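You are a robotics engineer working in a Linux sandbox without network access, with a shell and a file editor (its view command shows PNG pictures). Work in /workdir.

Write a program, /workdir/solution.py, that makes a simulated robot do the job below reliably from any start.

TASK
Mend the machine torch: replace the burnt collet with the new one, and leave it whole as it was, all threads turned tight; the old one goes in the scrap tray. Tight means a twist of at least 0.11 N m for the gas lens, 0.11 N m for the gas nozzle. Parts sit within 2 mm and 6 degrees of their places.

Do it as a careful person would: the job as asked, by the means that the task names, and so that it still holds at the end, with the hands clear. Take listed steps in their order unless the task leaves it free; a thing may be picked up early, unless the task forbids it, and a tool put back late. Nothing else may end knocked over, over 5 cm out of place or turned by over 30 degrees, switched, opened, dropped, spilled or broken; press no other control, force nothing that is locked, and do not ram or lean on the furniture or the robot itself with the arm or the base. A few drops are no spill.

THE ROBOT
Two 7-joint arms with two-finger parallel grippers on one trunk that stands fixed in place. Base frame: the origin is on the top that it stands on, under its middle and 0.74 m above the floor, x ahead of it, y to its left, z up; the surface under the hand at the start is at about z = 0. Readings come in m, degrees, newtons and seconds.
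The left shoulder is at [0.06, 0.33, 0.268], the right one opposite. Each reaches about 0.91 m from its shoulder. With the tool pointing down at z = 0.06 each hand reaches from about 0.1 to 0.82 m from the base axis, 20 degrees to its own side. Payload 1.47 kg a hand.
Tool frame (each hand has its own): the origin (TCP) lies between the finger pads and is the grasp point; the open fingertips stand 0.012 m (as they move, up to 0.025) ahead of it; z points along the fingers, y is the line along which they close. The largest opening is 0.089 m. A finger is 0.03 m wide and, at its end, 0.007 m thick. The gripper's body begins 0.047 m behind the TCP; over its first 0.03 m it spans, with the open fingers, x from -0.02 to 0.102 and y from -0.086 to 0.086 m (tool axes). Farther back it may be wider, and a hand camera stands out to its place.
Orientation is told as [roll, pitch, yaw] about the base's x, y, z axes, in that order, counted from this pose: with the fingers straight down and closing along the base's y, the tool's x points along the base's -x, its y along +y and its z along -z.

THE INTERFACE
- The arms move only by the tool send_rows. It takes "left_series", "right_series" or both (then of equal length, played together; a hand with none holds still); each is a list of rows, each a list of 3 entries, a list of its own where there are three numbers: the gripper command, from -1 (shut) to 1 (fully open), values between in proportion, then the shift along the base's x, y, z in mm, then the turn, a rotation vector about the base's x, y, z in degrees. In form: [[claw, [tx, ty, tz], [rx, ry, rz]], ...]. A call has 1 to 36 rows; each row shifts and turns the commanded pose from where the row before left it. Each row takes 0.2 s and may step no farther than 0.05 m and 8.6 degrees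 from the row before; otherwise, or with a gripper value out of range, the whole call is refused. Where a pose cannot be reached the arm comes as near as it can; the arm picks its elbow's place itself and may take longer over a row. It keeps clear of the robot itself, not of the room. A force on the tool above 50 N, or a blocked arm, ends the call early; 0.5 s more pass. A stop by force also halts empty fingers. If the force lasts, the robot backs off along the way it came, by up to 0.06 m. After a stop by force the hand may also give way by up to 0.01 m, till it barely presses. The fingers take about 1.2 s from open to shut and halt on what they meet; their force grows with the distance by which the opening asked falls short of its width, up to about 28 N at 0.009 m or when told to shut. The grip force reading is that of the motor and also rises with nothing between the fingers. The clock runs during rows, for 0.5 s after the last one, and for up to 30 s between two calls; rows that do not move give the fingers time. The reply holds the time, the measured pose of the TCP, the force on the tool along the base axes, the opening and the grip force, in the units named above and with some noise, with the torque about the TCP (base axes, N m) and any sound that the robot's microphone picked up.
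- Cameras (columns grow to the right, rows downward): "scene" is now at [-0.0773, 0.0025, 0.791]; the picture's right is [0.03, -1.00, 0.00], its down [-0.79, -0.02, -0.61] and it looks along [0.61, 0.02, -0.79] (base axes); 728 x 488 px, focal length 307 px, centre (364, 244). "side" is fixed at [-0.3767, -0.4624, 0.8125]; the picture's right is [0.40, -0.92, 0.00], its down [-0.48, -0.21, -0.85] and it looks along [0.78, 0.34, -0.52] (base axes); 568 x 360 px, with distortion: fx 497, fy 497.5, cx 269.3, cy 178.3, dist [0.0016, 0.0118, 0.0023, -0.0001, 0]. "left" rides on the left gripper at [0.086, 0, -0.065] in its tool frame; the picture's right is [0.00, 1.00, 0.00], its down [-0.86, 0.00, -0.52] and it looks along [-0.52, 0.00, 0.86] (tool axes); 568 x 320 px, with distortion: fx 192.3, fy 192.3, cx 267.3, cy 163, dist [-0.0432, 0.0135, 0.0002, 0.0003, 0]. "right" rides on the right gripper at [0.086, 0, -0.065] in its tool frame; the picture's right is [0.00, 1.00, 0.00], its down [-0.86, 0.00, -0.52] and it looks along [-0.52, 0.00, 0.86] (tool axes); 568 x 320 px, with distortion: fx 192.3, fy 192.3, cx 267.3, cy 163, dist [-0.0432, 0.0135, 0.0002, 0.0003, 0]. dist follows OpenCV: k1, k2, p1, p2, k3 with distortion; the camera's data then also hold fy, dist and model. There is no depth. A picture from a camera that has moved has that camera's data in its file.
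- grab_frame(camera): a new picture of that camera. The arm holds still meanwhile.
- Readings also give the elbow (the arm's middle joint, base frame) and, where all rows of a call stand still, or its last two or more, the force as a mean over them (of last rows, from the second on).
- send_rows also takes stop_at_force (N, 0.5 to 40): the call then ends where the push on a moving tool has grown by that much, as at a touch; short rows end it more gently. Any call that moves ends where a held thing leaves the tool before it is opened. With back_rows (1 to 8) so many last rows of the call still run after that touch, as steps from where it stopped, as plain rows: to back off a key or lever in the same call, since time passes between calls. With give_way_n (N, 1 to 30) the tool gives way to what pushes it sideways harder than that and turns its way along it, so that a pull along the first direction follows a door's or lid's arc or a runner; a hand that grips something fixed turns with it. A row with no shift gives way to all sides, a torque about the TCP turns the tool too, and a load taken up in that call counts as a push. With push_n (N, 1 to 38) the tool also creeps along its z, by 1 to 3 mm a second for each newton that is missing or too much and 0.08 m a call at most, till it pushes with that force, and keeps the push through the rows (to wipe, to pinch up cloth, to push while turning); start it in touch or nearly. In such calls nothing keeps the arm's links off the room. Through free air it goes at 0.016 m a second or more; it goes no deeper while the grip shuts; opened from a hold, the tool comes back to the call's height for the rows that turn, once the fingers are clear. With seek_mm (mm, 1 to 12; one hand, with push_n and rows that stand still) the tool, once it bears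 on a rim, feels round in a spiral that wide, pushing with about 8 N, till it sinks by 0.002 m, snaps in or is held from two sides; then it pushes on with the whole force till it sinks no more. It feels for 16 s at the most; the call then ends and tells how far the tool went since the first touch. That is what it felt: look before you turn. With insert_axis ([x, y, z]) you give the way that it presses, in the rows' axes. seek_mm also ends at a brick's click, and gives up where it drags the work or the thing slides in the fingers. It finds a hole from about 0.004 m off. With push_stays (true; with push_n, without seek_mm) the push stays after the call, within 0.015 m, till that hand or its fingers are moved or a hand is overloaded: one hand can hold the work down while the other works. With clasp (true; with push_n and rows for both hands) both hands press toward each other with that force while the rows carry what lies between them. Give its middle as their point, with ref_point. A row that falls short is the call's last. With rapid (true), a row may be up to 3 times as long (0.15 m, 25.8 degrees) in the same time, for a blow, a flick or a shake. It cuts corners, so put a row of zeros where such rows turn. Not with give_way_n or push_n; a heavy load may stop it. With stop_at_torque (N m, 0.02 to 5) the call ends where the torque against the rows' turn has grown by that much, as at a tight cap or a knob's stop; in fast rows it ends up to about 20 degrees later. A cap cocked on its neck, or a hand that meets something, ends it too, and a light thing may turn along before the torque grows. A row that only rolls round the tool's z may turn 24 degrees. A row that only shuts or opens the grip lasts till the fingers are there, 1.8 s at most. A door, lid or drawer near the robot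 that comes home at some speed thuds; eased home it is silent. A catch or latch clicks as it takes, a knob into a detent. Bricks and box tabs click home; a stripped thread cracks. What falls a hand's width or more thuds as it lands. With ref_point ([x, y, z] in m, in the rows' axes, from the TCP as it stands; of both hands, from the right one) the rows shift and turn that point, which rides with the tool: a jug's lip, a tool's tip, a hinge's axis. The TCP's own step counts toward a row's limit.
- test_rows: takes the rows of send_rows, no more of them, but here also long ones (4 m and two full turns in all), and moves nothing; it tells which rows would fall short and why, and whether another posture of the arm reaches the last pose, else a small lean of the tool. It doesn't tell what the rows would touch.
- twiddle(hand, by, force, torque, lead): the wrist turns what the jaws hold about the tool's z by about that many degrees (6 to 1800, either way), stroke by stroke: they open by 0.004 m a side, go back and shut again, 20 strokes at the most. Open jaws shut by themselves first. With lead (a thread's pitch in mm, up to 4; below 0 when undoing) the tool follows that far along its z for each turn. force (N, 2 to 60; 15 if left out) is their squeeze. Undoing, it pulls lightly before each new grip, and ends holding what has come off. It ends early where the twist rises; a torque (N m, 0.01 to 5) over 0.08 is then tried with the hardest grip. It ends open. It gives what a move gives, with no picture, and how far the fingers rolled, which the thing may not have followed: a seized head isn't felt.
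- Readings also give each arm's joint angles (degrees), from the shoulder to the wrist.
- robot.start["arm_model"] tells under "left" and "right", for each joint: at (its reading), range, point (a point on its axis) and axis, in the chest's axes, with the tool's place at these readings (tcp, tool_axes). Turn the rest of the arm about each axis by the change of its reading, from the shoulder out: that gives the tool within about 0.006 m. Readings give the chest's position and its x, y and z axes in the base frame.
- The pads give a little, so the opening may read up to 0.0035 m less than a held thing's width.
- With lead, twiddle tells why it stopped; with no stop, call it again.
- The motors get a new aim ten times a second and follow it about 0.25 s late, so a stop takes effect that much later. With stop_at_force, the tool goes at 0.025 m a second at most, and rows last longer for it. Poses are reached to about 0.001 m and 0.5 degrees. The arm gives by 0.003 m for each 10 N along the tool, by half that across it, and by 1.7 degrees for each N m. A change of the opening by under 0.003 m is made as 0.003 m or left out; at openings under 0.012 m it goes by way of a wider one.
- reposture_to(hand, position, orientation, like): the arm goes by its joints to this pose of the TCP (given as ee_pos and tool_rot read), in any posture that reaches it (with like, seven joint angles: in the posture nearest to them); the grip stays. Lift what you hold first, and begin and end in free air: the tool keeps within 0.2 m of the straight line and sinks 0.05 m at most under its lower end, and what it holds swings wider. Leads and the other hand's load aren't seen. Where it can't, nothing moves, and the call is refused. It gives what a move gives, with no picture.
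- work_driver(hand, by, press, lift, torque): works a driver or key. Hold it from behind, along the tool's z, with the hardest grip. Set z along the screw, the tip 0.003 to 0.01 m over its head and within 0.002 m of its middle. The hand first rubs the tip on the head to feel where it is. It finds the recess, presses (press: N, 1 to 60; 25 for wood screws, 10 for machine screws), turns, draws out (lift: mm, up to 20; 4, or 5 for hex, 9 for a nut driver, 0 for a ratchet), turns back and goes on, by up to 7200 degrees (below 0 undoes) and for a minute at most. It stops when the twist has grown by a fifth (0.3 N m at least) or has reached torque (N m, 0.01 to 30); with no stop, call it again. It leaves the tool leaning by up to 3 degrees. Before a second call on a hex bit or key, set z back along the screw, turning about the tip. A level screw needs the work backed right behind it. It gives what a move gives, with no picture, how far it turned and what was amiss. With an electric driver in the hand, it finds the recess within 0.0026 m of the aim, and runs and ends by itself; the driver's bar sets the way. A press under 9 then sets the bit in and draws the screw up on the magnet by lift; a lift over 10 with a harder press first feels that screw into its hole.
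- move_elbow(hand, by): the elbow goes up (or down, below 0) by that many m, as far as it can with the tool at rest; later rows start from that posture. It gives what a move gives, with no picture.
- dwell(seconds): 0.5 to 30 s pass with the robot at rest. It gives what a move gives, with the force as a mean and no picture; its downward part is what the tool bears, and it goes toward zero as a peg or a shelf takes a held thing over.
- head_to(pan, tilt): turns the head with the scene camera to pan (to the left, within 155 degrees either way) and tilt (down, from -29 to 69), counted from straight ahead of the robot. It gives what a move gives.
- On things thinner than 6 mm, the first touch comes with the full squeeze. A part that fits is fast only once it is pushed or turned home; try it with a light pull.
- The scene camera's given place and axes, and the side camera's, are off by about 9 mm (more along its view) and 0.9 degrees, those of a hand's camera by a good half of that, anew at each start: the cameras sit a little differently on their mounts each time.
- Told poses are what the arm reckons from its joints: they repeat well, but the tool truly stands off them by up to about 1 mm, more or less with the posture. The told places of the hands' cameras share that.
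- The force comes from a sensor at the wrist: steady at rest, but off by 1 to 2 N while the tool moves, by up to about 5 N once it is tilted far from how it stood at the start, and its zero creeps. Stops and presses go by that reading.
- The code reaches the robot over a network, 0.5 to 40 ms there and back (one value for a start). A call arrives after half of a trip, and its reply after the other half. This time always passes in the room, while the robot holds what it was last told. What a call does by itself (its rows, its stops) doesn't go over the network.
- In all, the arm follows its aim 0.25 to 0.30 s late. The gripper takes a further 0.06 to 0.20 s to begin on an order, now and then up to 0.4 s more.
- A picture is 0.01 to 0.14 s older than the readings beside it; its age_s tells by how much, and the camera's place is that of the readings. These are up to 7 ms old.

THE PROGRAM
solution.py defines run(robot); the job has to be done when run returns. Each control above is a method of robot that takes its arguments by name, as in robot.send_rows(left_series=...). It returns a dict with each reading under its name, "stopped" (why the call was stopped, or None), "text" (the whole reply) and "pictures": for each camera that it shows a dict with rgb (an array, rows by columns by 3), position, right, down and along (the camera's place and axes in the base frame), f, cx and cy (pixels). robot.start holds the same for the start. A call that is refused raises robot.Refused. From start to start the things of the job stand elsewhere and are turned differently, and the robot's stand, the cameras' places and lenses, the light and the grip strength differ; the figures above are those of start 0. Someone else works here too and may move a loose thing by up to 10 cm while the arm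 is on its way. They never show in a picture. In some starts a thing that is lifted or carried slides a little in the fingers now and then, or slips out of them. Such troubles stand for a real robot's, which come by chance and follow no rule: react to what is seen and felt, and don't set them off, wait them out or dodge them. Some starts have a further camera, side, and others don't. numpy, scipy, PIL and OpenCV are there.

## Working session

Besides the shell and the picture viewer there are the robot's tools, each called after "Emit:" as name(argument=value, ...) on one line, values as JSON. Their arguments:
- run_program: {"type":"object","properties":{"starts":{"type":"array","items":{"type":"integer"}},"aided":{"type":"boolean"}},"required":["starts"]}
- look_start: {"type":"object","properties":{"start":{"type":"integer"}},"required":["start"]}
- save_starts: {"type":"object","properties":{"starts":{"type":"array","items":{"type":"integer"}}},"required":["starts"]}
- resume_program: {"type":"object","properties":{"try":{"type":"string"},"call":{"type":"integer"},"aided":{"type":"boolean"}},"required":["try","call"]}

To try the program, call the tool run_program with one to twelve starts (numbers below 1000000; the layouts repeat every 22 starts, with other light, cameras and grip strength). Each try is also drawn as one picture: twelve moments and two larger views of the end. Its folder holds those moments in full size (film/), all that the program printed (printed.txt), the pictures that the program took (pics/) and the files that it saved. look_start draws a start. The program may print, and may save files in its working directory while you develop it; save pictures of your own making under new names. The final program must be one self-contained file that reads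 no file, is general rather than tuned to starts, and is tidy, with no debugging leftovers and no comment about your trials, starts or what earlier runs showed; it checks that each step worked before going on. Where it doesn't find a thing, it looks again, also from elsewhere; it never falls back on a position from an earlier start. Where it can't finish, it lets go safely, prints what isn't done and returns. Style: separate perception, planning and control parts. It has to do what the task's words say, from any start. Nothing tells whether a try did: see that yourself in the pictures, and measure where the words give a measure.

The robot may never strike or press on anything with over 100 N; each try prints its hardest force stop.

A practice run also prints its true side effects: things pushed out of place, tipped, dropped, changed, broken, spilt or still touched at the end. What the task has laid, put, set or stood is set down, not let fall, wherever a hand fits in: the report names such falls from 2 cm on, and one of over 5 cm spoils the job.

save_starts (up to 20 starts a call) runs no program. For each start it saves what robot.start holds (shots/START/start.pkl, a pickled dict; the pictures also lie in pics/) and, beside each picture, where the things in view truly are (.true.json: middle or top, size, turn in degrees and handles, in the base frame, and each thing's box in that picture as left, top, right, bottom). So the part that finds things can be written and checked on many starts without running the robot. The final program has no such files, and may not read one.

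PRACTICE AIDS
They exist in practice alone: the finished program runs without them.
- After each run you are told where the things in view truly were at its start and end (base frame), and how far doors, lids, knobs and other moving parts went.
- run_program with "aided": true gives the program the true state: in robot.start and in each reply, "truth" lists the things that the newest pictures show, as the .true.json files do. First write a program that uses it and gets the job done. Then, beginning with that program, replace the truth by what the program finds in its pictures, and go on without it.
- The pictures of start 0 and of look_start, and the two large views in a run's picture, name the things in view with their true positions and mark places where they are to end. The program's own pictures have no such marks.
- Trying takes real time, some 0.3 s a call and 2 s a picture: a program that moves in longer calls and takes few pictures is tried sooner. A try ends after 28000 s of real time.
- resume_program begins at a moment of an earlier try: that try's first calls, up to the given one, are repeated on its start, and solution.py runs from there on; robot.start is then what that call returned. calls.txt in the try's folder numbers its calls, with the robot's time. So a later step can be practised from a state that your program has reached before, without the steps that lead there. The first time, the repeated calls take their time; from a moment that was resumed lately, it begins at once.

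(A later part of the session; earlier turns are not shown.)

```bash
cd /workdir && cat src/f_eyes* dev/new_fit.py
```

```text
def finger_pieces(tool, opening):
    """The fingers and their links, as the hand's own camera sees them."""
    tip = 0.0255 - 0.013 * (opening / 0.0887) ** 2

    def slab(side, half, near, far, *backs):
        return block((-half, half), side * (opening / 2 + np.array([near, far])), tip - np.array(backs))

    return [tool(piece) for side in (-1, 1) for piece in (
        slab(side, 0.0125, 0, 0.007, 0, 0.02), slab(side, 0.0145, 0, 0.0125, 0.019, 0.045),
        np.vstack([slab(side, 0.015, 0.002, 0.014, 0.04), slab(side, 0.02, 0.002, 0.034, 0.075)]))]


def agreement(views, thing, pose, others, slack):
    """The likeness over all the views that show the thing, and the pose that they agree on."""
    scores, weights, poses = zip(*(likeness(view, thing, pose, others, slack) for view in views))
    say = np.multiply(weights, np.power(scores, 4)) / np.square([view.depth(pose.place) for view in views]) + 1e-9
    place = np.average([found.place for found in poses], axis=0, weights=say)
    return float(np.dot(scores, weights) / (np.sum(weights) + 0.02)), Pose(place, pose.axes)


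def standing(thing, height=0.0):
    """The ways in which a thing may stand upright at this height."""
    return [Pose.level(0, 0, height, yaw) for yaw in range(0, int(thing.symmetry) or 1, 10)]


def lying(part, height):
    """The ways in which a part may lie on its side at this height."""
    return [Pose.level(0, 0, height - part.bottom(Pose(axes=axes)), yaw) * Pose(axes=axes)
            for axes in part.sides for yaw in range(0, 360, 10)]


def find(views, thing, others, near, radius, rests=None, plausible=None, least=0.55):
    """Where the thing is within the radius, resting in one of these ways; None if it isn't seen."""
    rests, size = rests or standing(thing), np.sqrt(thing.areas.sum())
    height = np.mean([rest(thing.middle)[2] for rest in rests])
    guesses, settled = [], []
    for view in views:
        for pixel, area in view.blobs(thing.colour):
            spot = view.lift(pixel, height)[0]
            due = (size * view.focal[0] / max(view.depth(spot), 0.03)) ** 2
            if apart(spot, near) > radius or not 0.2 < area / due < 4:
                continue
            if any(apart(spot, other) < 0.3 * size for other in settled):
                continue
            for slack in (0.3 * size, 0.1 * size):
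                poses = filter(plausible, (rest.shifted((spot - rest(thing.middle)) * (1, 1, 0)) for rest in rests))
                score, _, pose = max((likeness(view, thing, pose, others, slack) for pose in poses),
                                     key=lambda result: result[0] * min(3 * result[1], 1), default=(0, 0, None))
                if score < least - 0.15:
                    break
                spot = pose(thing.middle)
            else:
                guesses.append(pose)
                settled += [spot] if score > 0.75 else []
    results = [agreement(views, thing, pose, others, 0.008) for pose in guesses]
    score, pose = max(results, key=lambda result: result[0], default=(0.0, None))
    return pose if score > least else None


NEAR, FAR = (3, 1.5, 1.5), (7, 4, 2, 1.5)      # how many pixels away edges are looked for, round by round


def measure(views, thing, pose, frame, spread, others, reaches=NEAR):
    """A thing's pose fitted to its outline, and the share of that found.

    `spread` is how far the given pose may be off: three shifts and three turns along the axes of `frame`.
    """
    spread = np.array(spread, float)

    def pose_from(unknowns):
        change = np.zeros(6)
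        change[spread > 0] = unknowns
        nudge = Pose(change[:3], Rotation.from_rotvec(change[3:], degrees=True).as_matrix())
        return frame * nudge * frame.inverse() * pose

    unknowns, share = fit_outline(views, thing, pose_from, spread[spread > 0], others, reaches)
    return pose_from(unknowns), share


def locate(views, thing, pose, others):
    """The best of several fits of a thing that rests on its ground near this pose, and its share."""
    spread = (0.005, 0.005, 0, 0, 0, 4.0 if thing.symmetry or not upright(pose) else 0)
    return max((measure(views, thing, start, Pose(start(thing.middle)), spread, others, reaches)
                for start in (pose, agreement(views, thing, pose, others, 0.015)[1]) for reaches in (NEAR, FAR)),
               key=lambda fit: fit[1])


def calibrate(views, thing, pose, others):
    """A hand camera's mount and a thing's pose, from views all round it; also the share of its outline found."""
    def pose_from(unknowns):
        return Pose.level(*pose.place[:2] + unknowns[6:8], 0, pose.yaw + unknowns[8])

    spread = [0.006] * 3 + [0.012] * 3 + [0.01, 0.01, 4.0]
    unknowns, share = fit_outline(views, thing, pose_from, spread, others, (7, 5, *NEAR), lambda values: values[:6])
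    return unknowns[:6], pose_from(unknowns), share


def sighting_mount(view, seen, true):
    """The camera's turn that makes a point which it puts at `seen` lie in the direction of `true`."""
    a, b = view.told.inverse()([seen, true])
    return np.concatenate([np.zeros(3), np.cross(a, b) / np.linalg.norm(a) / np.linalg.norm(b)])


ORIGINAL_PARTS = (OLD_COLLET, ELECTRODE, LENS, NOZZLE, GUIDE)


class Eyes:
    """Takes the pictures, and keeps the world and the grips in line with them."""

    def __init__(self, robot, world):
        self.robot, self.world, self.mounts = robot, world, {}
        self.overview = None

    def view(self, camera, own=()):
        return View(self.robot.grab_frame(camera=camera)["pictures"][camera], self.mounts.get(camera), own)

    def hand(self, arm):
        own = finger_pieces(arm.tool, arm.opening)
        return self.view(arm.side, own)

    def scene(self, place):
        tilt = np.degrees(np.arctan2(0.8, np.hypot(*place[:2]) + 0.08))
        self.robot.head_to(pan=heading(place), tilt=float(min(tilt, 68)))
        return self.view("scene")

    def find_torch(self):
        """Looks about with the head till it sees the torch, whose place is then known to a few centimetres."""
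        whole = torch_with(ORIGINAL_PARTS)
        for bearing in (0, 45, -45, 90, -90):
            torch = Pose(turn("z", bearing) @ (0.5, 0, 0))
            for _ in range(2):
                self.overview = self.scene(torch.place)
                leaflet = find([self.overview], LEAFLET, {}, (0, 0), 1.1)
                torch = find([self.overview], whole, {LEAFLET: leaflet} if leaflet else {}, (0, 0), 1.0, least=0.5)
                if torch is None:
                    break
            else:
                self.world.update({TORCH: torch, **{part: torch * Pose(part.seat) for part in ORIGINAL_PARTS}})
                self.find_loose([self.overview], LEAFLET, torch.place, 0.7)
                return
        raise Trouble("the torch is nowhere to be seen")

    def calibrate(self, side, views):
        """Finds how this hand's camera sits on its mount, and tells whether that worked."""
        fitted, rough = self.world.fitted(), self.world[TORCH]
        torch, others = torch_with(fitted), self.world.without(TORCH, *fitted)
        pose = rough if self.mounts else find(views, torch, others, rough.place, 0.08, least=0.5)
        if pose is None:
            return False
        mount, pose, share = calibrate(views, torch, pose, others)
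        if share < 0.55:
            return False
        if not self.mounts:
            self.mounts["scene"] = sighting_mount(self.overview, rough(torch.middle), pose(torch.middle))
            self.overview.remount(self.mounts["scene"])
        self.mounts[side] = mount
        self.world.move(TORCH, pose)
        return True

    def find_loose(self, views, thing, near, radius, held=None, least=0.55):
        """Looks for a thing that stands on the bench, and tells whether it is found."""
        others = {**self.world.without(thing, *self.world.riders(thing)), **(held or {})}

        def faces_the_work(pose):
            return pose.inverse()(self.world[TORCH].place)[1] < 0

        pose = find(views, thing, others, near, radius, None, faces_the_work if thing is LEAFLET else None, least)
        if pose is None:
            return False
        pose = locate(views, thing, pose, others)[0]
        if thing is HOLDER:
            pose = max(pose, pose * Pose.level(0, 0, 0, 180),
                       key=lambda option: agreement(views, thing, option, others, 0.004)[0])
        elif thing in self.world and thing.symmetry == 180 and abs(wrap(pose.yaw - self.world[thing].yaw)) > 90:
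            pose = pose * Pose.level(0, 0, 0, 180)
        self.world.move(thing, pose)
        return True

    def find_anywhere(self, views, thing, near):
        """Looks for a thing wherever it may have ended up, and tells whether it is found."""
        if not isinstance(thing, Part):
            return self.find_loose(views, thing, near, 0.5)
        world, others = self.world, self.world.without(thing)
        if thing in world.fitted() and not any(self.misses(view, thing) for view in views):
            return True
        poses = [world.seat(thing).raised(thing.thread)] + ([world.small_hole()] if thing is ELECTRODE else [])
        for ground, height in GROUNDS.items():
            def on_ground(pose):
                return world.bearer(pose(thing.middle)) is ground

            for rests in (standing(thing, height), lying(thing, height)):
                pose = find(views, thing, others, near, 0.5, rests, on_ground, 0.45)
                if pose:
                    poses.append(locate(views, thing, pose, others)[0])
        score, pose = max(((agreement(views, thing, pose, others, 0.002)[0], pose) for pose in poses),
                          key=lambda option: option[0])
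        if score > 0.5:
            world[thing] = pose
        return score > 0.5

    def misses(self, view, thing, held=None):
        """Whether the view shows the thing's place without the thing."""
        others = {**self.world.without(thing), **(held or {})}
        score, weight, _ = likeness(view, thing, self.world[thing], others, 0.005)
        return weight > 0.15 and score < 0.35

    def track(self, view, held=None):
        """Follows the things on the bench that someone has moved, and tells whether there are any."""
        moved = False
        for thing, pose in self.world.without(TORCH, LEAFLET).items():
            if upright(pose) and pose.place[2] < 0.002 and self.misses(view, thing, held):
                moved |= self.find_loose([view], thing, pose(thing.middle), 0.13, held, 0.65)
        return moved

    def refine(self, views, thing, held=None):
        """Fits the place of a thing, or of the torch with what is on it, to these close views."""
        pose, parts = self.world[thing], self.world.fitted() if thing is TORCH else []
        others = {**self.world.without(thing, *parts), **(held or {})}
        if thing is TORCH:
            pose, share = measure(views, torch_with(parts), pose, pose, (0.0015, 0.0015, 0, 0, 0, 0.5), others)
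        else:
            pose, share = locate(views, thing, pose, others)
        if share > 0.35:
            self.world.move(thing, pose)
        return share > 0.35

    def measure_lean(self, views):
        """Fits how the electrode leans in the holder's hole, and tells whether it is there."""
        hole = self.world.small_hole()
        self.world[ELECTRODE], share = measure(views, ELECTRODE, hole, hole.raised(HOLE_DEPTH / 2),
                                               (0.0003, 0.0003, 0, 3, 3, 0), self.world.without(ELECTRODE), FAR)
        return share > 0.35

    def check_grip(self, arm, view, pressed=False, height_known=False):
        """Corrects the grip by the picture. A part that has slid or been `pressed` may lean, too.

        One picture can't tell a slide down from a shift toward the camera,
        so only a change that is too large for a shift counts as a slide.
        """
        part, pose = arm.load, arm.tool * arm.grip
        shown, most_shift = (ELECTRODE_BAND, 0.0018) if part is ELECTRODE else (part, 0.0012)
        frame = Pose.level(*pose((0, 0, part.pinch)), arm.tool.yaw)
        ahead, _, above = (view.camera.place - pose(shown.middle)) @ frame.axes
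        slope = ahead / max(above, 0.01)    # the shift that looks like a unit of slide

        def fit(start, shift=0.0, slide=0.0, lean=0.0):
            spread = (shift, 0.0007, slide, 0, lean, 0)
            fitted, share = measure([view], shown, start, frame, spread, self.world, (4, 2, 1.5))
            return (fitted, share) if share > 0.35 else (pose, 0.0)

        found, share = pose, 0.0
        if slope > 0.35:
            found, share = max((fit(pose.raised(-slide), slide=0.005) for slide in (0, 0.005, 0.010, 0.015)),
                               key=lambda result: result[1] + 4 * (result[0].place[2] - pose.place[2]))
        shift, lean = slope * (pose.place[2] - found.place[2]), 0.0 if part.thread else 3.0
        shifted, rival = fit(pose.shifted(shift * frame.axes[:, 0]), shift=0.001, lean=lean * pressed)
        if slope < 2 and (height_known or shift < most_shift or rival > share + 0.15):
            found = shifted
        elif lean and shown is part:
            found = fit(found, slide=0.002, lean=lean)[0]
        arm.grip = arm.tool.inverse() * found




def evidence(view, colour, others):
    """For each pixel, from -1 to 1, how much it tells that a thing of this colour is there and not one of the others."""
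    window = (0, 0, *view.image.shape[1::-1])
    alike = [piece for other, at in others.items() for piece in placed([*other.painted.get(colour, ()), *other.plain], at)]
    unsure = cv2.dilate(view.stencil(view.own + alike, window), None)
    hidden = view.stencil([piece for other in others.items() for piece in view.showing(*other, window)], window)
    return np.pad(((1 - unsure) * np.maximum(2 * view.mask(colour) - 1, 0.7 * hidden - 1))[1:-1, 1:-1], 1)


def read(view, image, points):
    """The image's values where an array of points falls in the view."""
    pixels = view.project(points.reshape(-1, 3)).reshape(*points.shape[:-1], 2).astype(np.float32)
    return cv2.remap(image, pixels[..., 0], pixels[..., 1], cv2.INTER_LINEAR, borderMode=cv2.BORDER_REPLICATE)


def sightings(views, thing, others):
    """The places at which the views agree on a patch of the thing's colour, the likeliest first."""
    size, found = np.sqrt(thing.areas.sum()), []
    signs = [np.maximum(evidence(view, thing.colour, others), 0) for view in views]
    for view, sign in zip(views, signs):
        _, _, stats, middles = cv2.connectedComponentsWithStats((sign > 0.1).astype(np.uint8))
        for pixel, area in zip(middles[1:], stats[1:, cv2.CC_STAT_AREA]):
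            ray = np.vstack([view.lift(pixel, height) for height in np.arange(0.002, 0.15, 0.002)])
            due = (size * view.focal[0] / max(view.depth(ray[5]), 0.03)) ** 2
            if 0.1 < area / due < 4:
                ball = 0.3 * size * np.vstack([np.eye(3), -np.eye(3), np.zeros(3)])
                votes = np.mean([read(other, seen, ray[:, None] + ball).mean(1) for other, seen in zip(views, signs)], axis=0)
                votes = votes * (1 - 2 * ray[:, 2])
                found.append((votes.max(), np.average(ray, axis=0, weights=votes ** 8 + 1e-30)))
    spots = []
    for vote, spot in sorted(found, key=lambda entry: -entry[0]):
        if all(np.linalg.norm(spot - other) > 0.015 for _, other in spots):
            spots.append((vote, spot))
    return spots


class Hunt:
    """A random search for the pose, however turned, in which a thing near a spot best covers its colours."""

    def __init__(self, views, thing, spot, others):
        self.views, self.thing, self.spot = views, thing, spot
        self.signs = {colour: [evidence(view, colour, others) for view in views] for colour in thing.skin}
        self.near = [(other, at.inverse()) for other, at in others.items() if other.distance(at.inverse()([spot])) < 0.07]
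        self.chance = np.random.default_rng(0)

    def cover(self, middles, turns):
        """For each pose: the area that covers the right colour less the rest, and the whole area in view."""
        axes, covered, whole = turns.as_matrix().transpose(0, 2, 1), 0.0, 0.0
        for colour, (points, normals) in self.thing.skin.items():
            points, normals = middles[:, None] + (points - self.thing.middle) @ axes, normals @ axes
            sunk = np.zeros(points[:, ::8].shape[:2], bool)
            for other, inward in self.near:
                sunk |= other.distance(inward(points[:, ::8].reshape(-1, 3))).reshape(sunk.shape) < -0.0015
            for view, sign in zip(self.views, self.signs[colour]):
                toward = view.camera.place - self.spot
                facing = np.maximum(normals @ toward / np.linalg.norm(toward), 0)
                covered += (facing * read(view, sign, points)).sum(1) - 8 * sunk.sum(1)
                whole += facing.sum(1)
        return covered, whole

    def score(self, pose):
        return float(np.divide(*self.cover(pose([self.thing.middle]), Rotation.from_matrix([pose.axes])))[0])

    def best(self, count=2400):
        """Starts from many poses, and gives up the worse ones round by round."""
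        corners = np.vstack(self.thing.shape) - self.thing.middle
        middles, turns = np.tile(self.spot, (count, 1)), Rotation.from_quat(self.chance.normal(size=(count, 4)))
        for stage in range(12):
            middles[:, 2] = np.maximum(middles[:, 2], -(corners @ turns.as_matrix()[:, 2].T).min(0) - 0.001)
            families = self.cover(middles, turns)[0].reshape(len(kept) if stage else count, -1)
            kept = np.argsort(-families.max(1))[:max(300 >> stage // 2, 12)]
            kept = kept * families.shape[1] + families.argmax(1)[kept]
            parents = np.repeat(kept, count // len(kept))
            reach = 0.8 ** stage * np.tile(np.linspace(0, 1, count // len(kept)), len(kept))
            shifts, spins = self.chance.normal(size=(2, len(parents), 3)) * reach[:, None]
            middles, turns = middles[parents] + 0.005 * shifts, Rotation.from_rotvec(0.3 * spins) * turns[parents]
        return Pose(middles[0], turns[0].as_matrix()) * Pose(-self.thing.middle)


def fallen_pose(views, part, spot, world):
    """The pose of a part that has come to rest near this spot, and a score of up to 1."""
    others = world.without(part)
    hunt, options = Hunt(views, BARE_ELECTRODE if part is ELECTRODE else part, spot, others), []
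    for _ in range(3):
        pose = hunt.best()
        if part is ELECTRODE:
            options.append((hunt.score(pose), pose))
            continue
        spread = (0.002, 0.002, 0.002, 5, 5, 5 if part.symmetry else 0)
        fitted, share = measure(views, part, pose, Pose(pose(part.middle), pose.axes), spread, others)
        options.append((hunt.score(fitted) + share, fitted if share else pose))
        if upright(pose):
            middle = pose(part.middle)
            level = Pose.level(*middle[:2], GROUNDS[world.bearer(middle)], pose.yaw) * Pose(-part.middle * (1, 1, 0))
            fitted, share = locate(views, part, level, others)
            options.append((hunt.score(fitted) + share + 0.15, fitted))
    pose = max(options, key=lambda option: option[0])[1]
    return pose, hunt.score(pose)
```

```bash
cd /workdir && cat src/g_plan* src/h_arm*
```

```text
# ----------------------------------------------------------------------------
# Planning
# ----------------------------------------------------------------------------

FINGER_REACH = 0.0245    # from the TCP to the tips of nearly shut fingers
FINGER_HALF_WIDTH = 0.013
FINGER_ROOM = 0.016      # how much wider than a part the fingers open round it
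FULL_OPENING = 0.0887
WRIST_BACK, WRIST_ASIDE, ARM_STRETCH = 0.247, 0.076, 0.632
MOST_SWING = 115.0       # of the hand's camera, from pointing away from the shoulder
MOST_TILT = 65.0


def tool_axes(yaw, tilt=0.0):
    """The fingers point down, tilted toward the camera's side, which lies at `yaw`."""
    return turn("z", yaw) @ turn("y", -tilt) @ np.diag([1.0, -1.0, -1.0])


def tilt_of(tool):
    return float(np.degrees(np.arccos(np.clip(-tool.axes[2, 2], -1, 1))))


def hand_balls(opening):
    """Balls (x, y, z, radius) that fill out the hand, in the tool's frame."""
    balls = [(0.086, 0, -0.068, 0.024), (0.05, 0, -0.085, 0.015),
             (0, 0, -0.13, 0.048), (0, 0, -0.18, 0.045), (0, 0, -0.24, 0.05)]
    for side in (-1, 1):
        balls += [(x, side * (opening / 2 + 0.004), z, 0.0045)
                  for x in (-0.011, 0, 0.011) for z in (0.019, 0.010, 0.001)]
        balls += [(x, side * (opening / 2 + 0.007), -0.012, 0.009) for x in (-0.007, 0.007)]
        balls += [(0, side * (opening / 2 + 0.013), -0.030, 0.017),
                  (0, side * (opening / 2 + 0.022), -0.058, 0.020), (0, side * 0.02, -0.09, 0.04)]
    return np.array(balls)


def held_balls(part, grip):
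    corners = np.vstack([piece[::4] if len(piece) > 8 else piece for piece in part.shape])
    return np.column_stack([grip(corners), np.zeros(len(corners))])


def between(start, end, spin, share):
    """The pose part way along a straight move that turns by `spin` about the vertical."""
    rest = turn("z", -spin) @ end.axes @ start.axes.T
    lean = Rotation.from_rotvec(share * Rotation.from_matrix(rest).as_rotvec()).as_matrix()
    return Pose(start.place + share * (end.place - start.place), turn("z", share * spin) @ lean @ start.axes)


class Planner:
    """Chooses one arm's poses and ways among the things in `world` (thing: pose)."""

    def __init__(self, side, shoulders, world):
        self.side, self.world = side, world
        self.shoulder = shoulders[side]
        self.fixtures = [(HEAD_POST, Pose())] + [(ARM_FOOT, Pose.level(*at[:2])) for at in shoulders.values()]

    def bearing(self, place):
        return heading(place - self.shoulder)

    def swing(self, tool):
        return wrap(tool.yaw - self.bearing(tool.place))

    def stretch(self, tool):
        """How far the arm's two long links have to span."""
        along = tool.axes[:, 2]
        back = self.shoulder - (tool.place - WRIST_BACK * along)
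        axial = back @ along
        return float(np.hypot(np.linalg.norm(back - axial * along) - WRIST_ASIDE, axial))

    def reaches(self, tool):
        return self.stretch(tool) <= ARM_STRETCH and apart(tool.place, self.shoulder) > 0.19

    def gaps(self, tools, balls, skip=()):
        """For each pose, the room between the hand and forearm and each thing but those to skip."""
        centres = []
        for tool in tools:
            wrist = tool((0, 0, -WRIST_BACK))
            forearm = wrist + np.outer((0.12, 0.24, 0.36, 0.48), self.shoulder + 0.2 * UP - wrist)
            centres.append(np.vstack([tool(balls[:, :3]), forearm]))
        centres, radii = np.vstack(centres), np.concatenate([balls[:, 3], np.full(4, 0.055)])
        things = [item for item in self.world.items() if item[0] not in skip] + self.fixtures
        return np.column_stack([(thing.distance(pose.inverse()(centres)).reshape(len(tools), -1) - radii).min(1)
                                for thing, pose in things])

    def costs(self, tools, opening, skip=(), lift=0.0):
        """How awkward each pose is, with room to rise from it; infinite if it can't be taken."""
        costs = np.full(len(tools), np.inf)
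        fit = [k for k, tool in enumerate(tools) if tilt_of(tool) < MOST_TILT and abs(self.swing(tool)) <= MOST_SWING
               and self.reaches(tool) and self.reaches(tool.raised(lift))]
        if fit:
            balls = hand_balls(opening)
            gaps = self.gaps([tools[k].raised(h) for k in fit for h in (0, lift)], balls, skip)
            for k, gap in zip(fit, gaps.reshape(len(fit), 2, -1).min(1)):
                tool = tools[k]
                over_bench = (tool(balls[:, :3])[:, 2] - balls[:, 3]).min()
                if gap.min() > 0.002 and over_bench > -0.001:
                    costs[k] = (4 * (np.maximum(1 - gap / 0.035, 0) ** 2).sum() + (tilt_of(tool) / 12) ** 2
                                + 0.5 * (self.swing(tool) / MOST_SWING) ** 2
                                + max(self.stretch(tool) - 0.60, 0) / 0.04)
        return costs

    def best(self, tools, opening, skip=(), lift=0.0):
        """The least awkward of these poses, and its cost."""
        costs = self.costs(tools, opening, skip, lift)
        return tools[int(np.argmin(costs))], float(costs.min())

    def room(self, part, pose):
        """For a part with this pose: the opening round it, the things to come close to, and the rise from there."""
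        socket = self.world.socket(pose)
        close = {part, socket, *self.world.riders(socket)} if socket else {part}
        return part.width + FINGER_ROOM, close, rise(self.world, part, pose)

    def placing(self, part, grip, berth):
        """The tool's pose that holds the part at this berth, and the cost of it."""
        keyed = (part.symmetry and self.world.socket(berth)) or not upright(berth)
        tools = [berth * Pose(axes=turn("z", spin)) * grip.inverse() for spin in range(0, 1 if keyed else 360, 15)]
        return self.best(tools, *self.room(part, berth))

    def grasp(self, part, pose, berth):
        """The best grasp for taking the part from this pose to this berth, and its cost."""
        chosen = (None, np.inf)
        for tools in grasps(part, pose):
            tool, cost = self.best(tools, *self.room(part, pose))
            if cost < chosen[1]:
                cost += self.placing(part, grip_on(part, pose, tool), berth)[1]
                chosen = min(chosen, (tool, cost), key=lambda option: option[1])
        return chosen

    def handy_lie(self, part, berth):
        """A pose at a free spot in which to lay a lying part, so that it can be taken on to this berth."""
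        pose, spot = self.world[part], self.free_spot(part)
        flat = pose.shifted(-np.array([*pose(part.middle)[:2], part.bottom(pose)]))
        return min((spot * Pose.level(0, 0, 0, yaw) * flat for yaw in range(0, 360, 30)),
                   key=lambda lie: self.grasp(part, pose, lie)[1] + self.grasp(part, lie, berth)[1])

    def within_reach(self, tool):
        """This pose, drawn in toward the shoulder as far as it has to be."""
        inward = turn("z", self.bearing(tool.place)) @ (-0.005, 0, 0)
        while self.stretch(tool) > ARM_STRETCH and apart(tool.place, self.shoulder) > 0.3:
            tool = tool.shifted(inward)
        return tool

    def way(self, start, goal, swing, balls, skip=()):
        """Legs (pose, spin) up, across and down, no higher than keeps the hand clear.

        `swing` is the camera's present swing, with the full turns that the wrist has made.
        """
        spin = wrap(self.bearing(goal.place) - self.bearing(start.place)) + self.swing(goal) - swing
        wanted = np.minimum(self.gaps([start, goal], balls, skip).min(0) - 0.003, 0.025)
        options = []
        for height in np.arange(min(start.place[2], goal.place[2]), 0.46, 0.03):
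            first, second = (self.within_reach(end.raised(max(height - end.place[2], 0))) for end in (start, goal))
            legs = [(first, 0.0), (second, spin), (goal, 0.0)]
            tools = [tool for begin, (end, turning) in zip((start, first, second), legs)
                     for tool in steps(begin, end, turning, 0.012)]
            options.append(((self.gaps(tools, balls, skip) - wanted).min(), legs))
            if options[-1][0] >= 0:
                break
        return max(options, key=lambda option: option[0])[1]

    def viewpoints(self, spot, height):
        """Poses, no lower than this, from which the hand's camera looks at a spot from three sides."""
        poses = []
        for swing in (-95, 0, 95):
            axes = tool_axes(self.bearing(spot) + swing)
            tools = [self.within_reach(Pose((*spot[:2], z) + axes[:, 0] * (0.6 * z - 0.047), axes))
                     for z in np.arange(height, 0.34, 0.03)]
            poses += [tool for tool, cost in zip(tools, self.costs(tools, 0.05)) if cost < 6][:1]
        return poses

    def rest_pose(self):
        """Out to its own side, clear of the work and of the scene camera's view."""
        bearing = 65.0 * np.sign(self.shoulder[1])
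        place = self.shoulder + turn("z", bearing) @ (0.33, 0, 0.15)
        return Pose(place, tool_axes(bearing - 90.0 * np.sign(bearing)))

    def free_spot(self, part):
        """A place near the torch where the part can stand, with room for the hand round it."""
        torch = self.world[TORCH]
        spots = [torch * Pose.level(x, y) for x in np.arange(-0.14, 0.13, 0.02) for y in np.arange(-0.14, 0.15, 0.02)]
        feet = np.array([spot.place for spot in spots])
        room = np.min([thing.distance(pose.inverse()(feet + 0.005 * UP))
                       for thing, pose in [*self.world.items(), *self.fixtures] if thing is not part], axis=0)
        scores = []
        for spot, gap in zip(spots, room):
            over = Pose(spot.place + 0.15 * UP, tool_axes(0))
            scores.append(min(gap, 0.075) - 0.1 * apart(spot.place, torch.place)
                          - 2 * max(self.stretch(over) - 0.59, 0) - max(0.28 - apart(spot.place, self.shoulder), 0)
                          - max(0.2 - apart(spot.place, (0, 0)), 0))
        return spots[int(np.argmax(scores))]


def steps(start, end, spin, length, angle=8.0):
    """Poses evenly along a straight move, no farther apart than this; the last is its end."""
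    rest = Rotation.from_matrix(turn("z", -spin) @ end.axes @ start.axes.T).magnitude()
    count = max(np.linalg.norm(end.place - start.place) / length, (abs(spin) + np.degrees(rest)) / angle, 1)
    count = int(np.ceil(count))
    return [between(start, end, spin, (k + 1) / count) for k in range(count)]


def rise(world, part, pose):
    """How far a part has to rise from this pose till it is free to move sideways."""
    bearer = world.bearer(pose.place)
    if world.socket(pose) is TORCH:
        return part.seat[2] + part.entry + 0.007 - pose.place[2]
    return max(0.015, bearer.height + 0.008 - pose.place[2]) if bearer in (HOLDER, TRAY) else 0.015


def grasps(part, pose):
    """Lists of grasps of a part, each list with one tilt, the easiest first."""
    if upright(pose):
        for tilt in (0,) if part.thread else (0, 10, 20, 30, 40):
            tips = (0, 0, part.pinch + 0.005 * np.tan(np.radians(tilt)))
            yield [pose * Pose(tips, tool_axes(yaw, tilt)) * Pose((0, 0, -FINGER_REACH))
                   for yaw in range(0, 360, 180 if part.symmetry else 15)]
        return
    # The fingers lean toward a lying part's foot, so that they still point down once it stands.
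    footward, hold = heading(-pose.axes[:, 2]), pose((0, 0, part.upper))
    hold[2] = max(hold[2] - 0.008, part.bottom(pose) + 0.0015)
    for tilt in (0, 35, 45, 55):
        for side in (1, -1):
            corner = (-side * FINGER_HALF_WIDTH if tilt else 0, 0, FINGER_REACH)
            yield [Pose(hold, tool_axes(footward + 90 - 90 * side, side * tilt)) * Pose(corner).inverse()]


def grip_on(part, pose, tool):
    """The part's pose in the tool's frame once the fingers have shut on it and centred it."""
    grip = tool.inverse() * pose
    return grip.shifted((0, -grip((0, 0, part.pinch))[1], 0))
# ----------------------------------------------------------------------------
# Control
# ----------------------------------------------------------------------------

STILL = (np.zeros(3), np.zeros(3))
MOST_ROWS = 36


class Arm:
    """Moves one arm and its gripper. `aim` is the commanded pose and `tool` the measured one."""

    def __init__(self, robot, side, planner):
        self.robot, self.side, self.planner = robot, side, planner
        self.readings = robot.start
        self.aim, self.asked_opening = self.tool, self.opening
        self.load, self.grip = None, None
        model = robot.start["arm_model"][side]
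        self.wrist_sense = -np.sign(np.dot(model["axis"][6], model["tool_axes"][2]))

    def reading(self, name):
        return np.array(self.readings[f"{self.side}_{name}"], float)

    @property
    def tool(self):
        axes = Rotation.from_euler("xyz", self.reading("tool_rot"), degrees=True).as_matrix()
        return Pose(self.reading("ee_pos"), axes @ np.diag([-1.0, 1.0, -1.0]))

    @property
    def opening(self):
        return float(self.reading("width"))

    @property
    def swing(self):
        """The camera's swing from pointing away from the shoulder, as the wrist is wound."""
        wound = self.wrist_sense * self.reading("joint angles")[6]
        return wound + wrap(self.planner.swing(self.tool) - wound)

    def holds(self, part, grip):
        return -0.0033 < self.opening - part.span(grip.axes[1]) < 0.002

    def send(self, moves, **options):
        """Plays (shift, turn) rows, and tells whether something stopped them."""
        claw = float(np.clip(2 * self.asked_opening / FULL_OPENING - 1, -1, 1))
        # The robot takes shifts in tenths of a millimetre, so each row makes up for the one before.
        totals = np.round(np.cumsum([np.zeros(3)] + [shift for shift, _ in moves], axis=0), 4)
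        moves = list(zip(np.diff(totals, axis=0), (spin for _, spin in moves)))
        for first in range(0, len(moves), MOST_ROWS):
            batch, before = moves[first:first + MOST_ROWS], self.aim
            rows = [[claw, np.round(1000 * shift, 1).tolist(), spin.tolist()] for shift, spin in batch]
            self.readings = self.robot.send_rows(**{f"{self.side}_series": rows}, **options)
            for shift, spin in batch:
                self.aim = Pose(self.aim.place + shift,
                                Rotation.from_rotvec(spin, degrees=True).as_matrix() @ self.aim.axes)
            stopped = self.readings["stopped"]
            if stopped and "on the row's line" in stopped:
                way = self.aim.place - before.place
                self.aim = before.shifted(way * ((self.tool.place - before.place) @ way) / (way @ way + 1e-12))
            elif stopped or "push_n" in options or np.linalg.norm(self.aim.place - self.tool.place) > 0.005:
                self.aim = self.tool
            if self.load and not self.holds(self.load, self.grip):
                part, self.load = self.load, None
                raise Setback(f"the {part.name} has left the fingers")
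            if stopped:
                return True
        return False

    def follow(self, legs, pace, **options):
        """Goes straight from pose to pose; each leg is (pose, spin about the vertical)."""
        tools = [self.aim]
        for goal, spin in legs:
            tools += steps(tools[-1], goal, spin, pace) + [goal]
        moves = [(b.place - a.place, Rotation.from_matrix(b.axes @ a.axes.T).as_rotvec(degrees=True))
                 for a, b in zip(tools, tools[1:])]
        return self.send(moves, **options)

    def go(self, legs, pace):
        """Follows the legs through free air. A push may have left the robot's aim off; that is made up for."""
        goal = legs[-1][0]
        for _ in range(2):
            if self.follow(legs, pace):
                raise Setback("the hand has met something")
            miss = np.linalg.norm(self.tool.place - goal.place)
            if miss < 0.0015:
                return
            self.aim, legs = self.tool, [(goal, 0.0)]
        if miss > 0.004:
            raise Setback("the arm has fallen short")

    def move(self, goal):
        self.go([(goal, wrap(goal.yaw - self.aim.yaw))], 0.03)

    def travel(self, goal):
        """Goes round and over the things on the bench to this pose."""
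        balls = hand_balls(self.opening)
        if self.load:
            balls = np.vstack([balls, held_balls(self.load, self.grip)])
        self.go(self.planner.way(self.aim, goal, self.swing, balls, {self.load}), 0.03 if self.load else 0.04)

    def feel(self, goal, force, pace=0.005):
        """Goes slowly toward the goal, and tells whether it touched something on the way."""
        return self.follow([(goal, wrap(goal.yaw - self.aim.yaw))], pace, stop_at_force=force)

    def seek(self, force=6):
        """Feels round in a spiral till the held part sinks, then pushes it home."""
        self.send([STILL] * 2, push_n=force, seek_mm=4, insert_axis=[0, 0, -1])

    def roll(self, degrees, rate, lead=0.0, **options):
        """Turns about the vertical, rising by `lead` for each turn to the left."""
        count = int(np.ceil(abs(degrees) / rate))
        row = (lead * degrees / 360 / max(count, 1) * UP, degrees / max(count, 1) * UP)
        return self.send([row] * count + [STILL], **options)

    def resists_pull(self):
        """Lifts the held part a little, and comes down again if it holds the hand back."""
        self.send([STILL] * 2)
        before = self.reading("force")[2]
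        self.send([(0.003 * UP, np.zeros(3)), STILL, STILL])
        resists = self.reading("force")[2] < before - 4
        if resists:
            self.send([(-0.003 * UP, np.zeros(3)), STILL])
        return resists

    def open(self, opening):
        self.load, self.asked_opening = None, opening
        self.send([STILL])

    def shut_on(self, part, grip):
        self.asked_opening = 0.0
        self.send([STILL])
        if not self.holds(part, grip):
            raise Setback(f"the fingers have missed the {part.name}")
        self.load, self.grip = part, grip
```

```bash
cd /workdir && cat src/i_job*
```

```text
# ----------------------------------------------------------------------------
# The job
# ----------------------------------------------------------------------------

TIGHT = 0.11            # N m
FIRM = 2.2 * TIGHT      # the twist aimed at
STROKE = 220.0          # of the wrist, for each grip on a threaded part
SAFE_HEIGHT = 0.082     # over everything loose, wherever someone may have put it
SLIDE_ROOM = 0.018      # under a carried part, in case it slides down in the fingers
CALIBRATION_ROUND = ((-105, 0.23), (-50, 0.19), (0, 0.25), (50, 0.19), (105, 0.23))     # swing, height


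class Job:
    def __init__(self, robot):
        start, self.world = robot.start, World()
        shoulders = {side: np.add(start["chest position"], start["arm_model"][side]["point"][0])
                     for side in ("left", "right")}
        self.arms = [Arm(robot, side, Planner(side, shoulders, self.world)) for side in shoulders]
        self.arm = self.main = None
        self.eyes = Eyes(robot, self.world)
        self.steps = [(GUIDE, self.bench, "take the wire guide off"),
                      (NOZZLE, self.bench, "unscrew the gas nozzle"),
                      (LENS, self.bench, "unscrew the gas lens"),
                      (ELECTRODE, self.holder, "pull the electrode out"),
                      (OLD_COLLET, self.tray, "put the burnt collet in the scrap tray"),
                      (NEW_COLLET, self.seat, "fit the new collet"),
                      (ELECTRODE, self.seat, "fit the electrode"),
                      (LENS, self.seat, "screw the gas lens on"),
                      (NOZZLE, self.seat, "screw the gas nozzle on"),
                      (GUIDE, self.seat, "fit the wire guide")]

    def mend(self):
        try:
            self.survey()
        except Setback as setback:
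            print(f"Looking about again, since {setback}.")
            self.survey()
        while self.steps:
            self.transfer(*self.steps[0][:2])
            print(f"Done: {self.steps.pop(0)[2]}.")

    def withdraw(self):
        """Sets down what is still in the hand, and takes the hand away from the work."""
        if self.arm is None:
            return
        for action in (self.free_hand, self.drop_gently, self.rest):
            try:
                action()
            except (Trouble, Setback, self.arm.robot.Refused) as trouble:
                print(f"While withdrawing: {trouble}.")

    # Where parts go

    def seat(self, part):
        return self.world.seat(part)

    def bench(self, part):
        return self.arm.planner.free_spot(part)

    def holder(self, _):
        return self.world.small_hole()

    def tray(self, _):
        return self.world[TRAY].raised(GROUNDS[TRAY])

    def parking(self, part):
        return self.holder(part) if part is ELECTRODE else self.bench(part)

    def set_aside(self, part, destination):
        """Whether a part that is to come off the torch has ended up where it may stay."""
        pose, bearer = self.world[part], self.world.bearer(self.world[part].place)
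        return (destination != self.seat and bearer is self.world.bearer(destination(part).place)
                and (upright(pose) or bearer is TRAY))

    # Looking about

    def survey(self):
        self.eyes.mounts.clear()
        for arm in self.arms:
            arm.move(arm.aim.raised(max(0.4 - arm.aim.place[2], 0)))
            arm.travel(arm.planner.rest_pose())
        self.eyes.find_torch()
        torch = self.world[TORCH].place
        self.main = min(self.arms, key=lambda arm: arm.planner.stretch(Pose(torch + 0.2 * UP, tool_axes(0))))
        views = [self.eyes.overview, *self.use(self.main)]
        self.eyes.find_loose(views[:1], LEAFLET, torch, 0.7)
        for thing in (TRAY, HOLDER, SLOTTED_BLOCK, NEW_COLLET):
            if not self.eyes.find_loose(views, thing, torch, 0.5) and thing is not SLOTTED_BLOCK:
                self.search(thing, torch)

    def use(self, arm):
        """Brings this arm to the work and the other to rest; returns the views that calibrate its camera."""
        if self.arm not in (None, arm):
            self.rest()
        self.arm, views = arm, []
        while arm.side not in self.eyes.mounts:
            if len(views) > 2 * len(CALIBRATION_ROUND):
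                raise Trouble("the torch can't be made out from the hand")
            torch, higher = self.world[TORCH].place, 0.005 * len(views)
            for swing, height in CALIBRATION_ROUND:
                over = Pose(torch + (height + higher) * UP, tool_axes(arm.planner.bearing(torch) + swing))
                arm.travel(arm.planner.within_reach(over))
                views.append(self.eyes.hand(arm))
            self.eyes.calibrate(arm.side, views)
        return views

    def rest(self):
        self.arm.travel(self.arm.planner.rest_pose())

    def search(self, thing, near):
        """Looks for a thing from places all round where it was, and then with the head."""
        arm, views = self.arm, []
        for swing, ahead, aside in ((0, 0, 0), (-90, 0, 0.12), (90, 0, -0.12), (0, 0.15, 0), (0, -0.2, 0)):
            bearing = arm.planner.bearing(near)
            place = turn("z", bearing) @ (ahead, aside, 0.28) + (*near[:2], 0)
            tool = arm.planner.within_reach(Pose(place, tool_axes(bearing + swing)))
            if np.isfinite(arm.planner.best([tool], arm.opening)[1]):
                arm.travel(tool)
                views.append(self.eyes.hand(arm))
                if len(views) > 1 and self.eyes.find_anywhere(views, thing, near):
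                    return
        self.rest()
        if not self.eyes.find_anywhere([self.eyes.scene(near), *views], thing, near):
            raise Trouble(f"the {thing.name} is nowhere to be seen")

    # Moving parts

    def transfer(self, part, destination):
        for attempt in range(7):
            try:
                if attempt:
                    self.recover(part)
                if not upright(self.world[part]) and not self.set_aside(part, destination):
                    self.stand_up(part)
                if not self.set_aside(part, destination):
                    self.shift(part, destination)
                return
            except Setback as setback:
                print(f"Trying again, since {setback}.")
        raise Trouble(f"the {part.name} could not be moved")

    def shift(self, part, destination):
        self.pick(part, destination)
        self.put(part, destination)

    def stand_up(self, part):
        """Parks a fallen part. If no hand can stand it up as it lies, it is first laid down another way."""
        if not np.isfinite(self.choose(part, self.parking)[2]):
            berth = self.arm.planner.handy_lie(part, self.parking(part))
            self.shift(part, lambda _: berth)
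        self.shift(part, self.parking)

    def recover(self, part):
        """Empties the hand, and finds out where the part is."""
        near = self.world.get(part, self.arm.tool).place
        self.free_hand()
        self.search(part, near)

    def free_hand(self):
        """Parks a part that is being carried, or lets go of one that is not, and rises clear."""
        arm, part = self.arm, self.arm.load
        if part and part not in self.world:
            self.put(part, self.parking)
        elif part or arm.asked_opening == 0:
            arm.open(arm.opening + FINGER_ROOM)
        arm.move(arm.planner.within_reach(arm.aim.raised(0.05)))

    def drop_gently(self):
        """As a last resort, lowers a part to the bench however it is held."""
        arm = self.arm
        if arm.load:
            arm.travel(Pose(self.bench(arm.load).place + 0.16 * UP, arm.aim.axes))
            arm.feel(arm.aim.raised(-0.15), 2)
            arm.open(arm.opening + FINGER_ROOM)
            self.free_hand()

    def choose(self, part, destination):
        """The arm and the grasp that suit best for taking the part to its destination, and their cost."""
        options = [(arm, *arm.planner.grasp(part, self.world[part], destination(part))) for arm in self.arms]
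        return min(options, key=lambda option: option[2] + 3 * (option[0] is not self.main))

    def pick(self, part, destination):
        arm, grasp = self.approach(part, destination)
        leeway = 0.0 if upright(self.world[part]) else 0.003    # beside a lying part the fingers may meet the ground
        if arm.feel(grasp.raised(-leeway), 4) and (not leeway or arm.tool.place[2] > grasp.place[2] + leeway):
            raise Setback(f"a finger has met something by the {part.name}")
        arm.shut_on(part, grip_on(part, self.world[part], Pose(arm.tool.place, grasp.axes)))
        if part.thread and part in self.world.fitted():
            self.unscrew(part, grasp)
        if arm.feel(arm.aim.raised(max(rise(self.world, part, arm.aim * arm.grip), 0)), 8):
            raise Setback(f"the {part.name} has stuck")
        del self.world[part]
        arm.move(arm.planner.within_reach(arm.aim.raised(SLIDE_ROOM)))

    def approach(self, part, destination):
        """Brings an open hand just over the part; returns the arm, and the grasp as the part is seen from there."""
        for _ in range(4):
            arm, grasp, cost = self.choose(part, destination)
            if not np.isfinite(cost):
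                raise Trouble(f"no hand can take the {part.name} where it has to go")
            planned, socket = self.world[part], self.world.socket(self.world[part])
            top, tips = part.top(planned), grasp((0, 0, FINGER_REACH))[2]
            self.use(arm)
            arm.open(part.width + FINGER_ROOM + 0.004)
            arm.travel(arm.planner.within_reach(grasp.raised(max(top + 0.012, SAFE_HEIGHT) - tips)))
            view = self.eyes.hand(arm)
            if not self.eyes.track(view):
                break
        else:
            raise Setback("things keep moving")
        seen = self.eyes.refine([view], socket or part)
        if part is ELECTRODE and socket is HOLDER:
            seen = self.eyes.measure_lean([view, *self.side_views()])
        if not seen or self.eyes.misses(view, part):
            raise Setback(f"the {part.name} is not where it was")
        grasp = self.world[part] * planned.inverse() * grasp
        arm.move(grasp.raised(top + 0.008 - tips))
        return arm, grasp

    def side_views(self):
        arm, views = self.arm, []
        for tool in [arm.planner.within_reach(arm.aim * Pose((0, aside, 0))) for aside in (-0.05, 0.05)]:
            if np.isfinite(arm.planner.best([tool], arm.opening)[1]):
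                arm.travel(tool)
                views.append(self.eyes.hand(arm))
        return views

    def put(self, part, destination):
        arm = self.arm
        goal = self.carry(part, destination)
        socket = self.world.socket(goal * arm.grip)
        if socket:
            goal = self.insert(part, goal, socket)
        elif arm.feel(goal.raised(0.008), 4) or not arm.feel(goal.raised(-0.010), 2, 0.002):
            raise Setback(f"the {part.name} has not met the ground where it should")
        self.world[part] = goal * arm.grip
        if part.thread and socket:
            self.screw_on(part, goal)
        arm.open(arm.opening + FINGER_ROOM + 0.004)
        clear = part.top(self.world[part]) + 0.012 - arm.aim((0, 0, FINGER_REACH))[2]
        arm.move(arm.planner.within_reach(arm.aim.raised(clear)))
        if self.eyes.misses(self.eyes.hand(arm), part):
            raise Setback(f"the {part.name} is not where it was put")

    def carry(self, part, destination):
        """Brings the held part over its destination; returns the tool's pose that holds it there."""
        arm = self.arm
        for _ in range(4):
            berth = destination(part)
            goal, cost = arm.planner.placing(part, arm.grip, berth)
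            if not np.isfinite(cost):
                raise Setback(f"the {part.name} can't be put down from this grasp")
            berth = goal * arm.grip
            height = max(rise(self.world, part, berth) + SLIDE_ROOM, SAFE_HEIGHT - berth.place[2])
            arm.travel(arm.planner.within_reach(goal.raised(height)))
            view = self.eyes.hand(arm)
            self.eyes.check_grip(arm, view)
            if not self.eyes.track(view, {part: arm.tool * arm.grip}):
                break
        else:
            raise Setback("things keep moving")
        bearer = self.world.bearer(berth.place)
        if bearer:
            before = self.world[bearer]
            if not self.eyes.refine([view], bearer, {part: arm.tool * arm.grip}):
                self.eyes.find_loose([view], bearer, before.place, 0.13)
                raise Setback(f"the {bearer.name} is not where it was")
            berth = self.world[bearer] * before.inverse() * berth
        return berth * arm.grip.inverse()

    def insert(self, part, goal, socket):
        """Lowers the part home, or to the start of its thread; returns the tool's pose that holds it home."""
        arm, berth = self.arm, goal * self.arm.grip
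        entry, on_rim = rise(self.world, part, berth), False
        for attempt in range(5):
            if attempt or socket is HOLDER:
                arm.move(goal.raised(entry + 0.004))
                view, before = self.eyes.hand(arm), self.world[socket]
                self.eyes.check_grip(arm, view, pressed=attempt > 0, height_known=on_rim)
                self.eyes.refine([view], socket, {part: arm.tool * arm.grip})
                berth = self.world[socket] * before.inverse() * berth
                goal = berth * arm.grip.inverse()
            arm.move(goal.raised(entry + 0.008))
            if not arm.feel(goal.raised(part.thread - 0.010), 3, 0.004):
                arm.move(goal.raised(entry))
                raise Setback(f"the {part.name} has met nothing")
            if part is not ELECTRODE and arm.tool.place[2] - goal.place[2] - part.thread > 0.0018:
                arm.seek()
            short = arm.tool.place[2] - goal.place[2] - part.thread
            if short < 0.005:
                arm.grip = goal.raised(short).inverse() * berth
                return goal.raised(short)
            rim = HOLE_DEPTH if socket is HOLDER else part.entry
            on_rim = part is ELECTRODE and abs(short - rim) < 0.008
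            if on_rim:
                arm.grip = arm.tool.inverse() * (arm.tool * arm.grip).raised(rim - short)
                goal = berth * arm.grip.inverse()
            arm.move(arm.aim.raised(max(goal.place[2] + entry - arm.aim.place[2], 0.003)))
        raise Setback(f"the {part.name} has not gone home")

    # Threads

    def rewind(self, part, place, swing):
        """Lets go of a threaded part and takes it again with the wrist turned to this swing."""
        arm, grip = self.arm, self.arm.grip
        arm.open(part.width + 0.014)
        arm.roll(swing - arm.swing, 23)
        arm.move(Pose(place, tool_axes(arm.aim.yaw)))
        arm.shut_on(part, grip)

    def unscrew(self, part, grasp):
        arm, risen = self.arm, 0.0
        for _ in range(12):
            stroke = STROKE / 2 - arm.swing
            arm.roll(stroke, 15, THREAD_PITCH)
            risen += stroke * THREAD_PITCH / 360
            if risen > part.thread and not arm.resists_pull():
                return
            self.rewind(part, grasp.place + min(risen, part.thread) * UP, -STROKE / 2)
        raise Trouble(f"the {part.name} does not come off its thread")

    def screw_on(self, part, goal):
        """Turns the part till it bears well over the twist asked; a smaller margin does if the fingers keep slipping."""
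        arm, sunk, twists = self.arm, 0.0, []
        for _ in range(12):
            self.rewind(part, goal.place + max(part.thread - sunk, 0) * UP, STROKE / 2)
            before, near_seat = arm.swing, sunk > part.thread - 0.8 * THREAD_PITCH
            if arm.roll(-STROKE, 6.5 if near_seat else 12, THREAD_PITCH, stop_at_torque=0.07):
                twists.append(self.tighten())
            sunk += (before - arm.swing) * THREAD_PITCH / 360
            if max(twists, default=0) > (FIRM if len(twists) < 3 else 1.35 * TIGHT):
                if sunk < 0.6 * part.thread:
                    raise Setback(f"the {part.name} has jammed on its thread")
                return
        raise Setback(f"the {part.name} does not come tight")

    def tighten(self):
        """Turns on by small steps; returns the highest twist that the part has borne over two of them."""
        arm, twists, borne = self.arm, [], 0.0
        while borne <= FIRM and len(twists) < 20 and arm.swing > -STROKE / 2 - 20:
            arm.roll(-2, 2)
            twists.append(arm.reading("wrist_torque")[2])
            if len(twists) > 1:
                borne = max(borne, min(twists[-2:]))
            if len(twists) > 3 and np.mean(twists[-4:]) < 0.04:
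                break
        return borne


def run(robot):
    job = Job(robot)
    try:
        job.mend()
    except (Trouble, Setback, robot.Refused) as trouble:
        print(f"Stopped, since {trouble}. Not done: {'; '.join(words for *_, words in job.steps)}.")
    job.withdraw()
```

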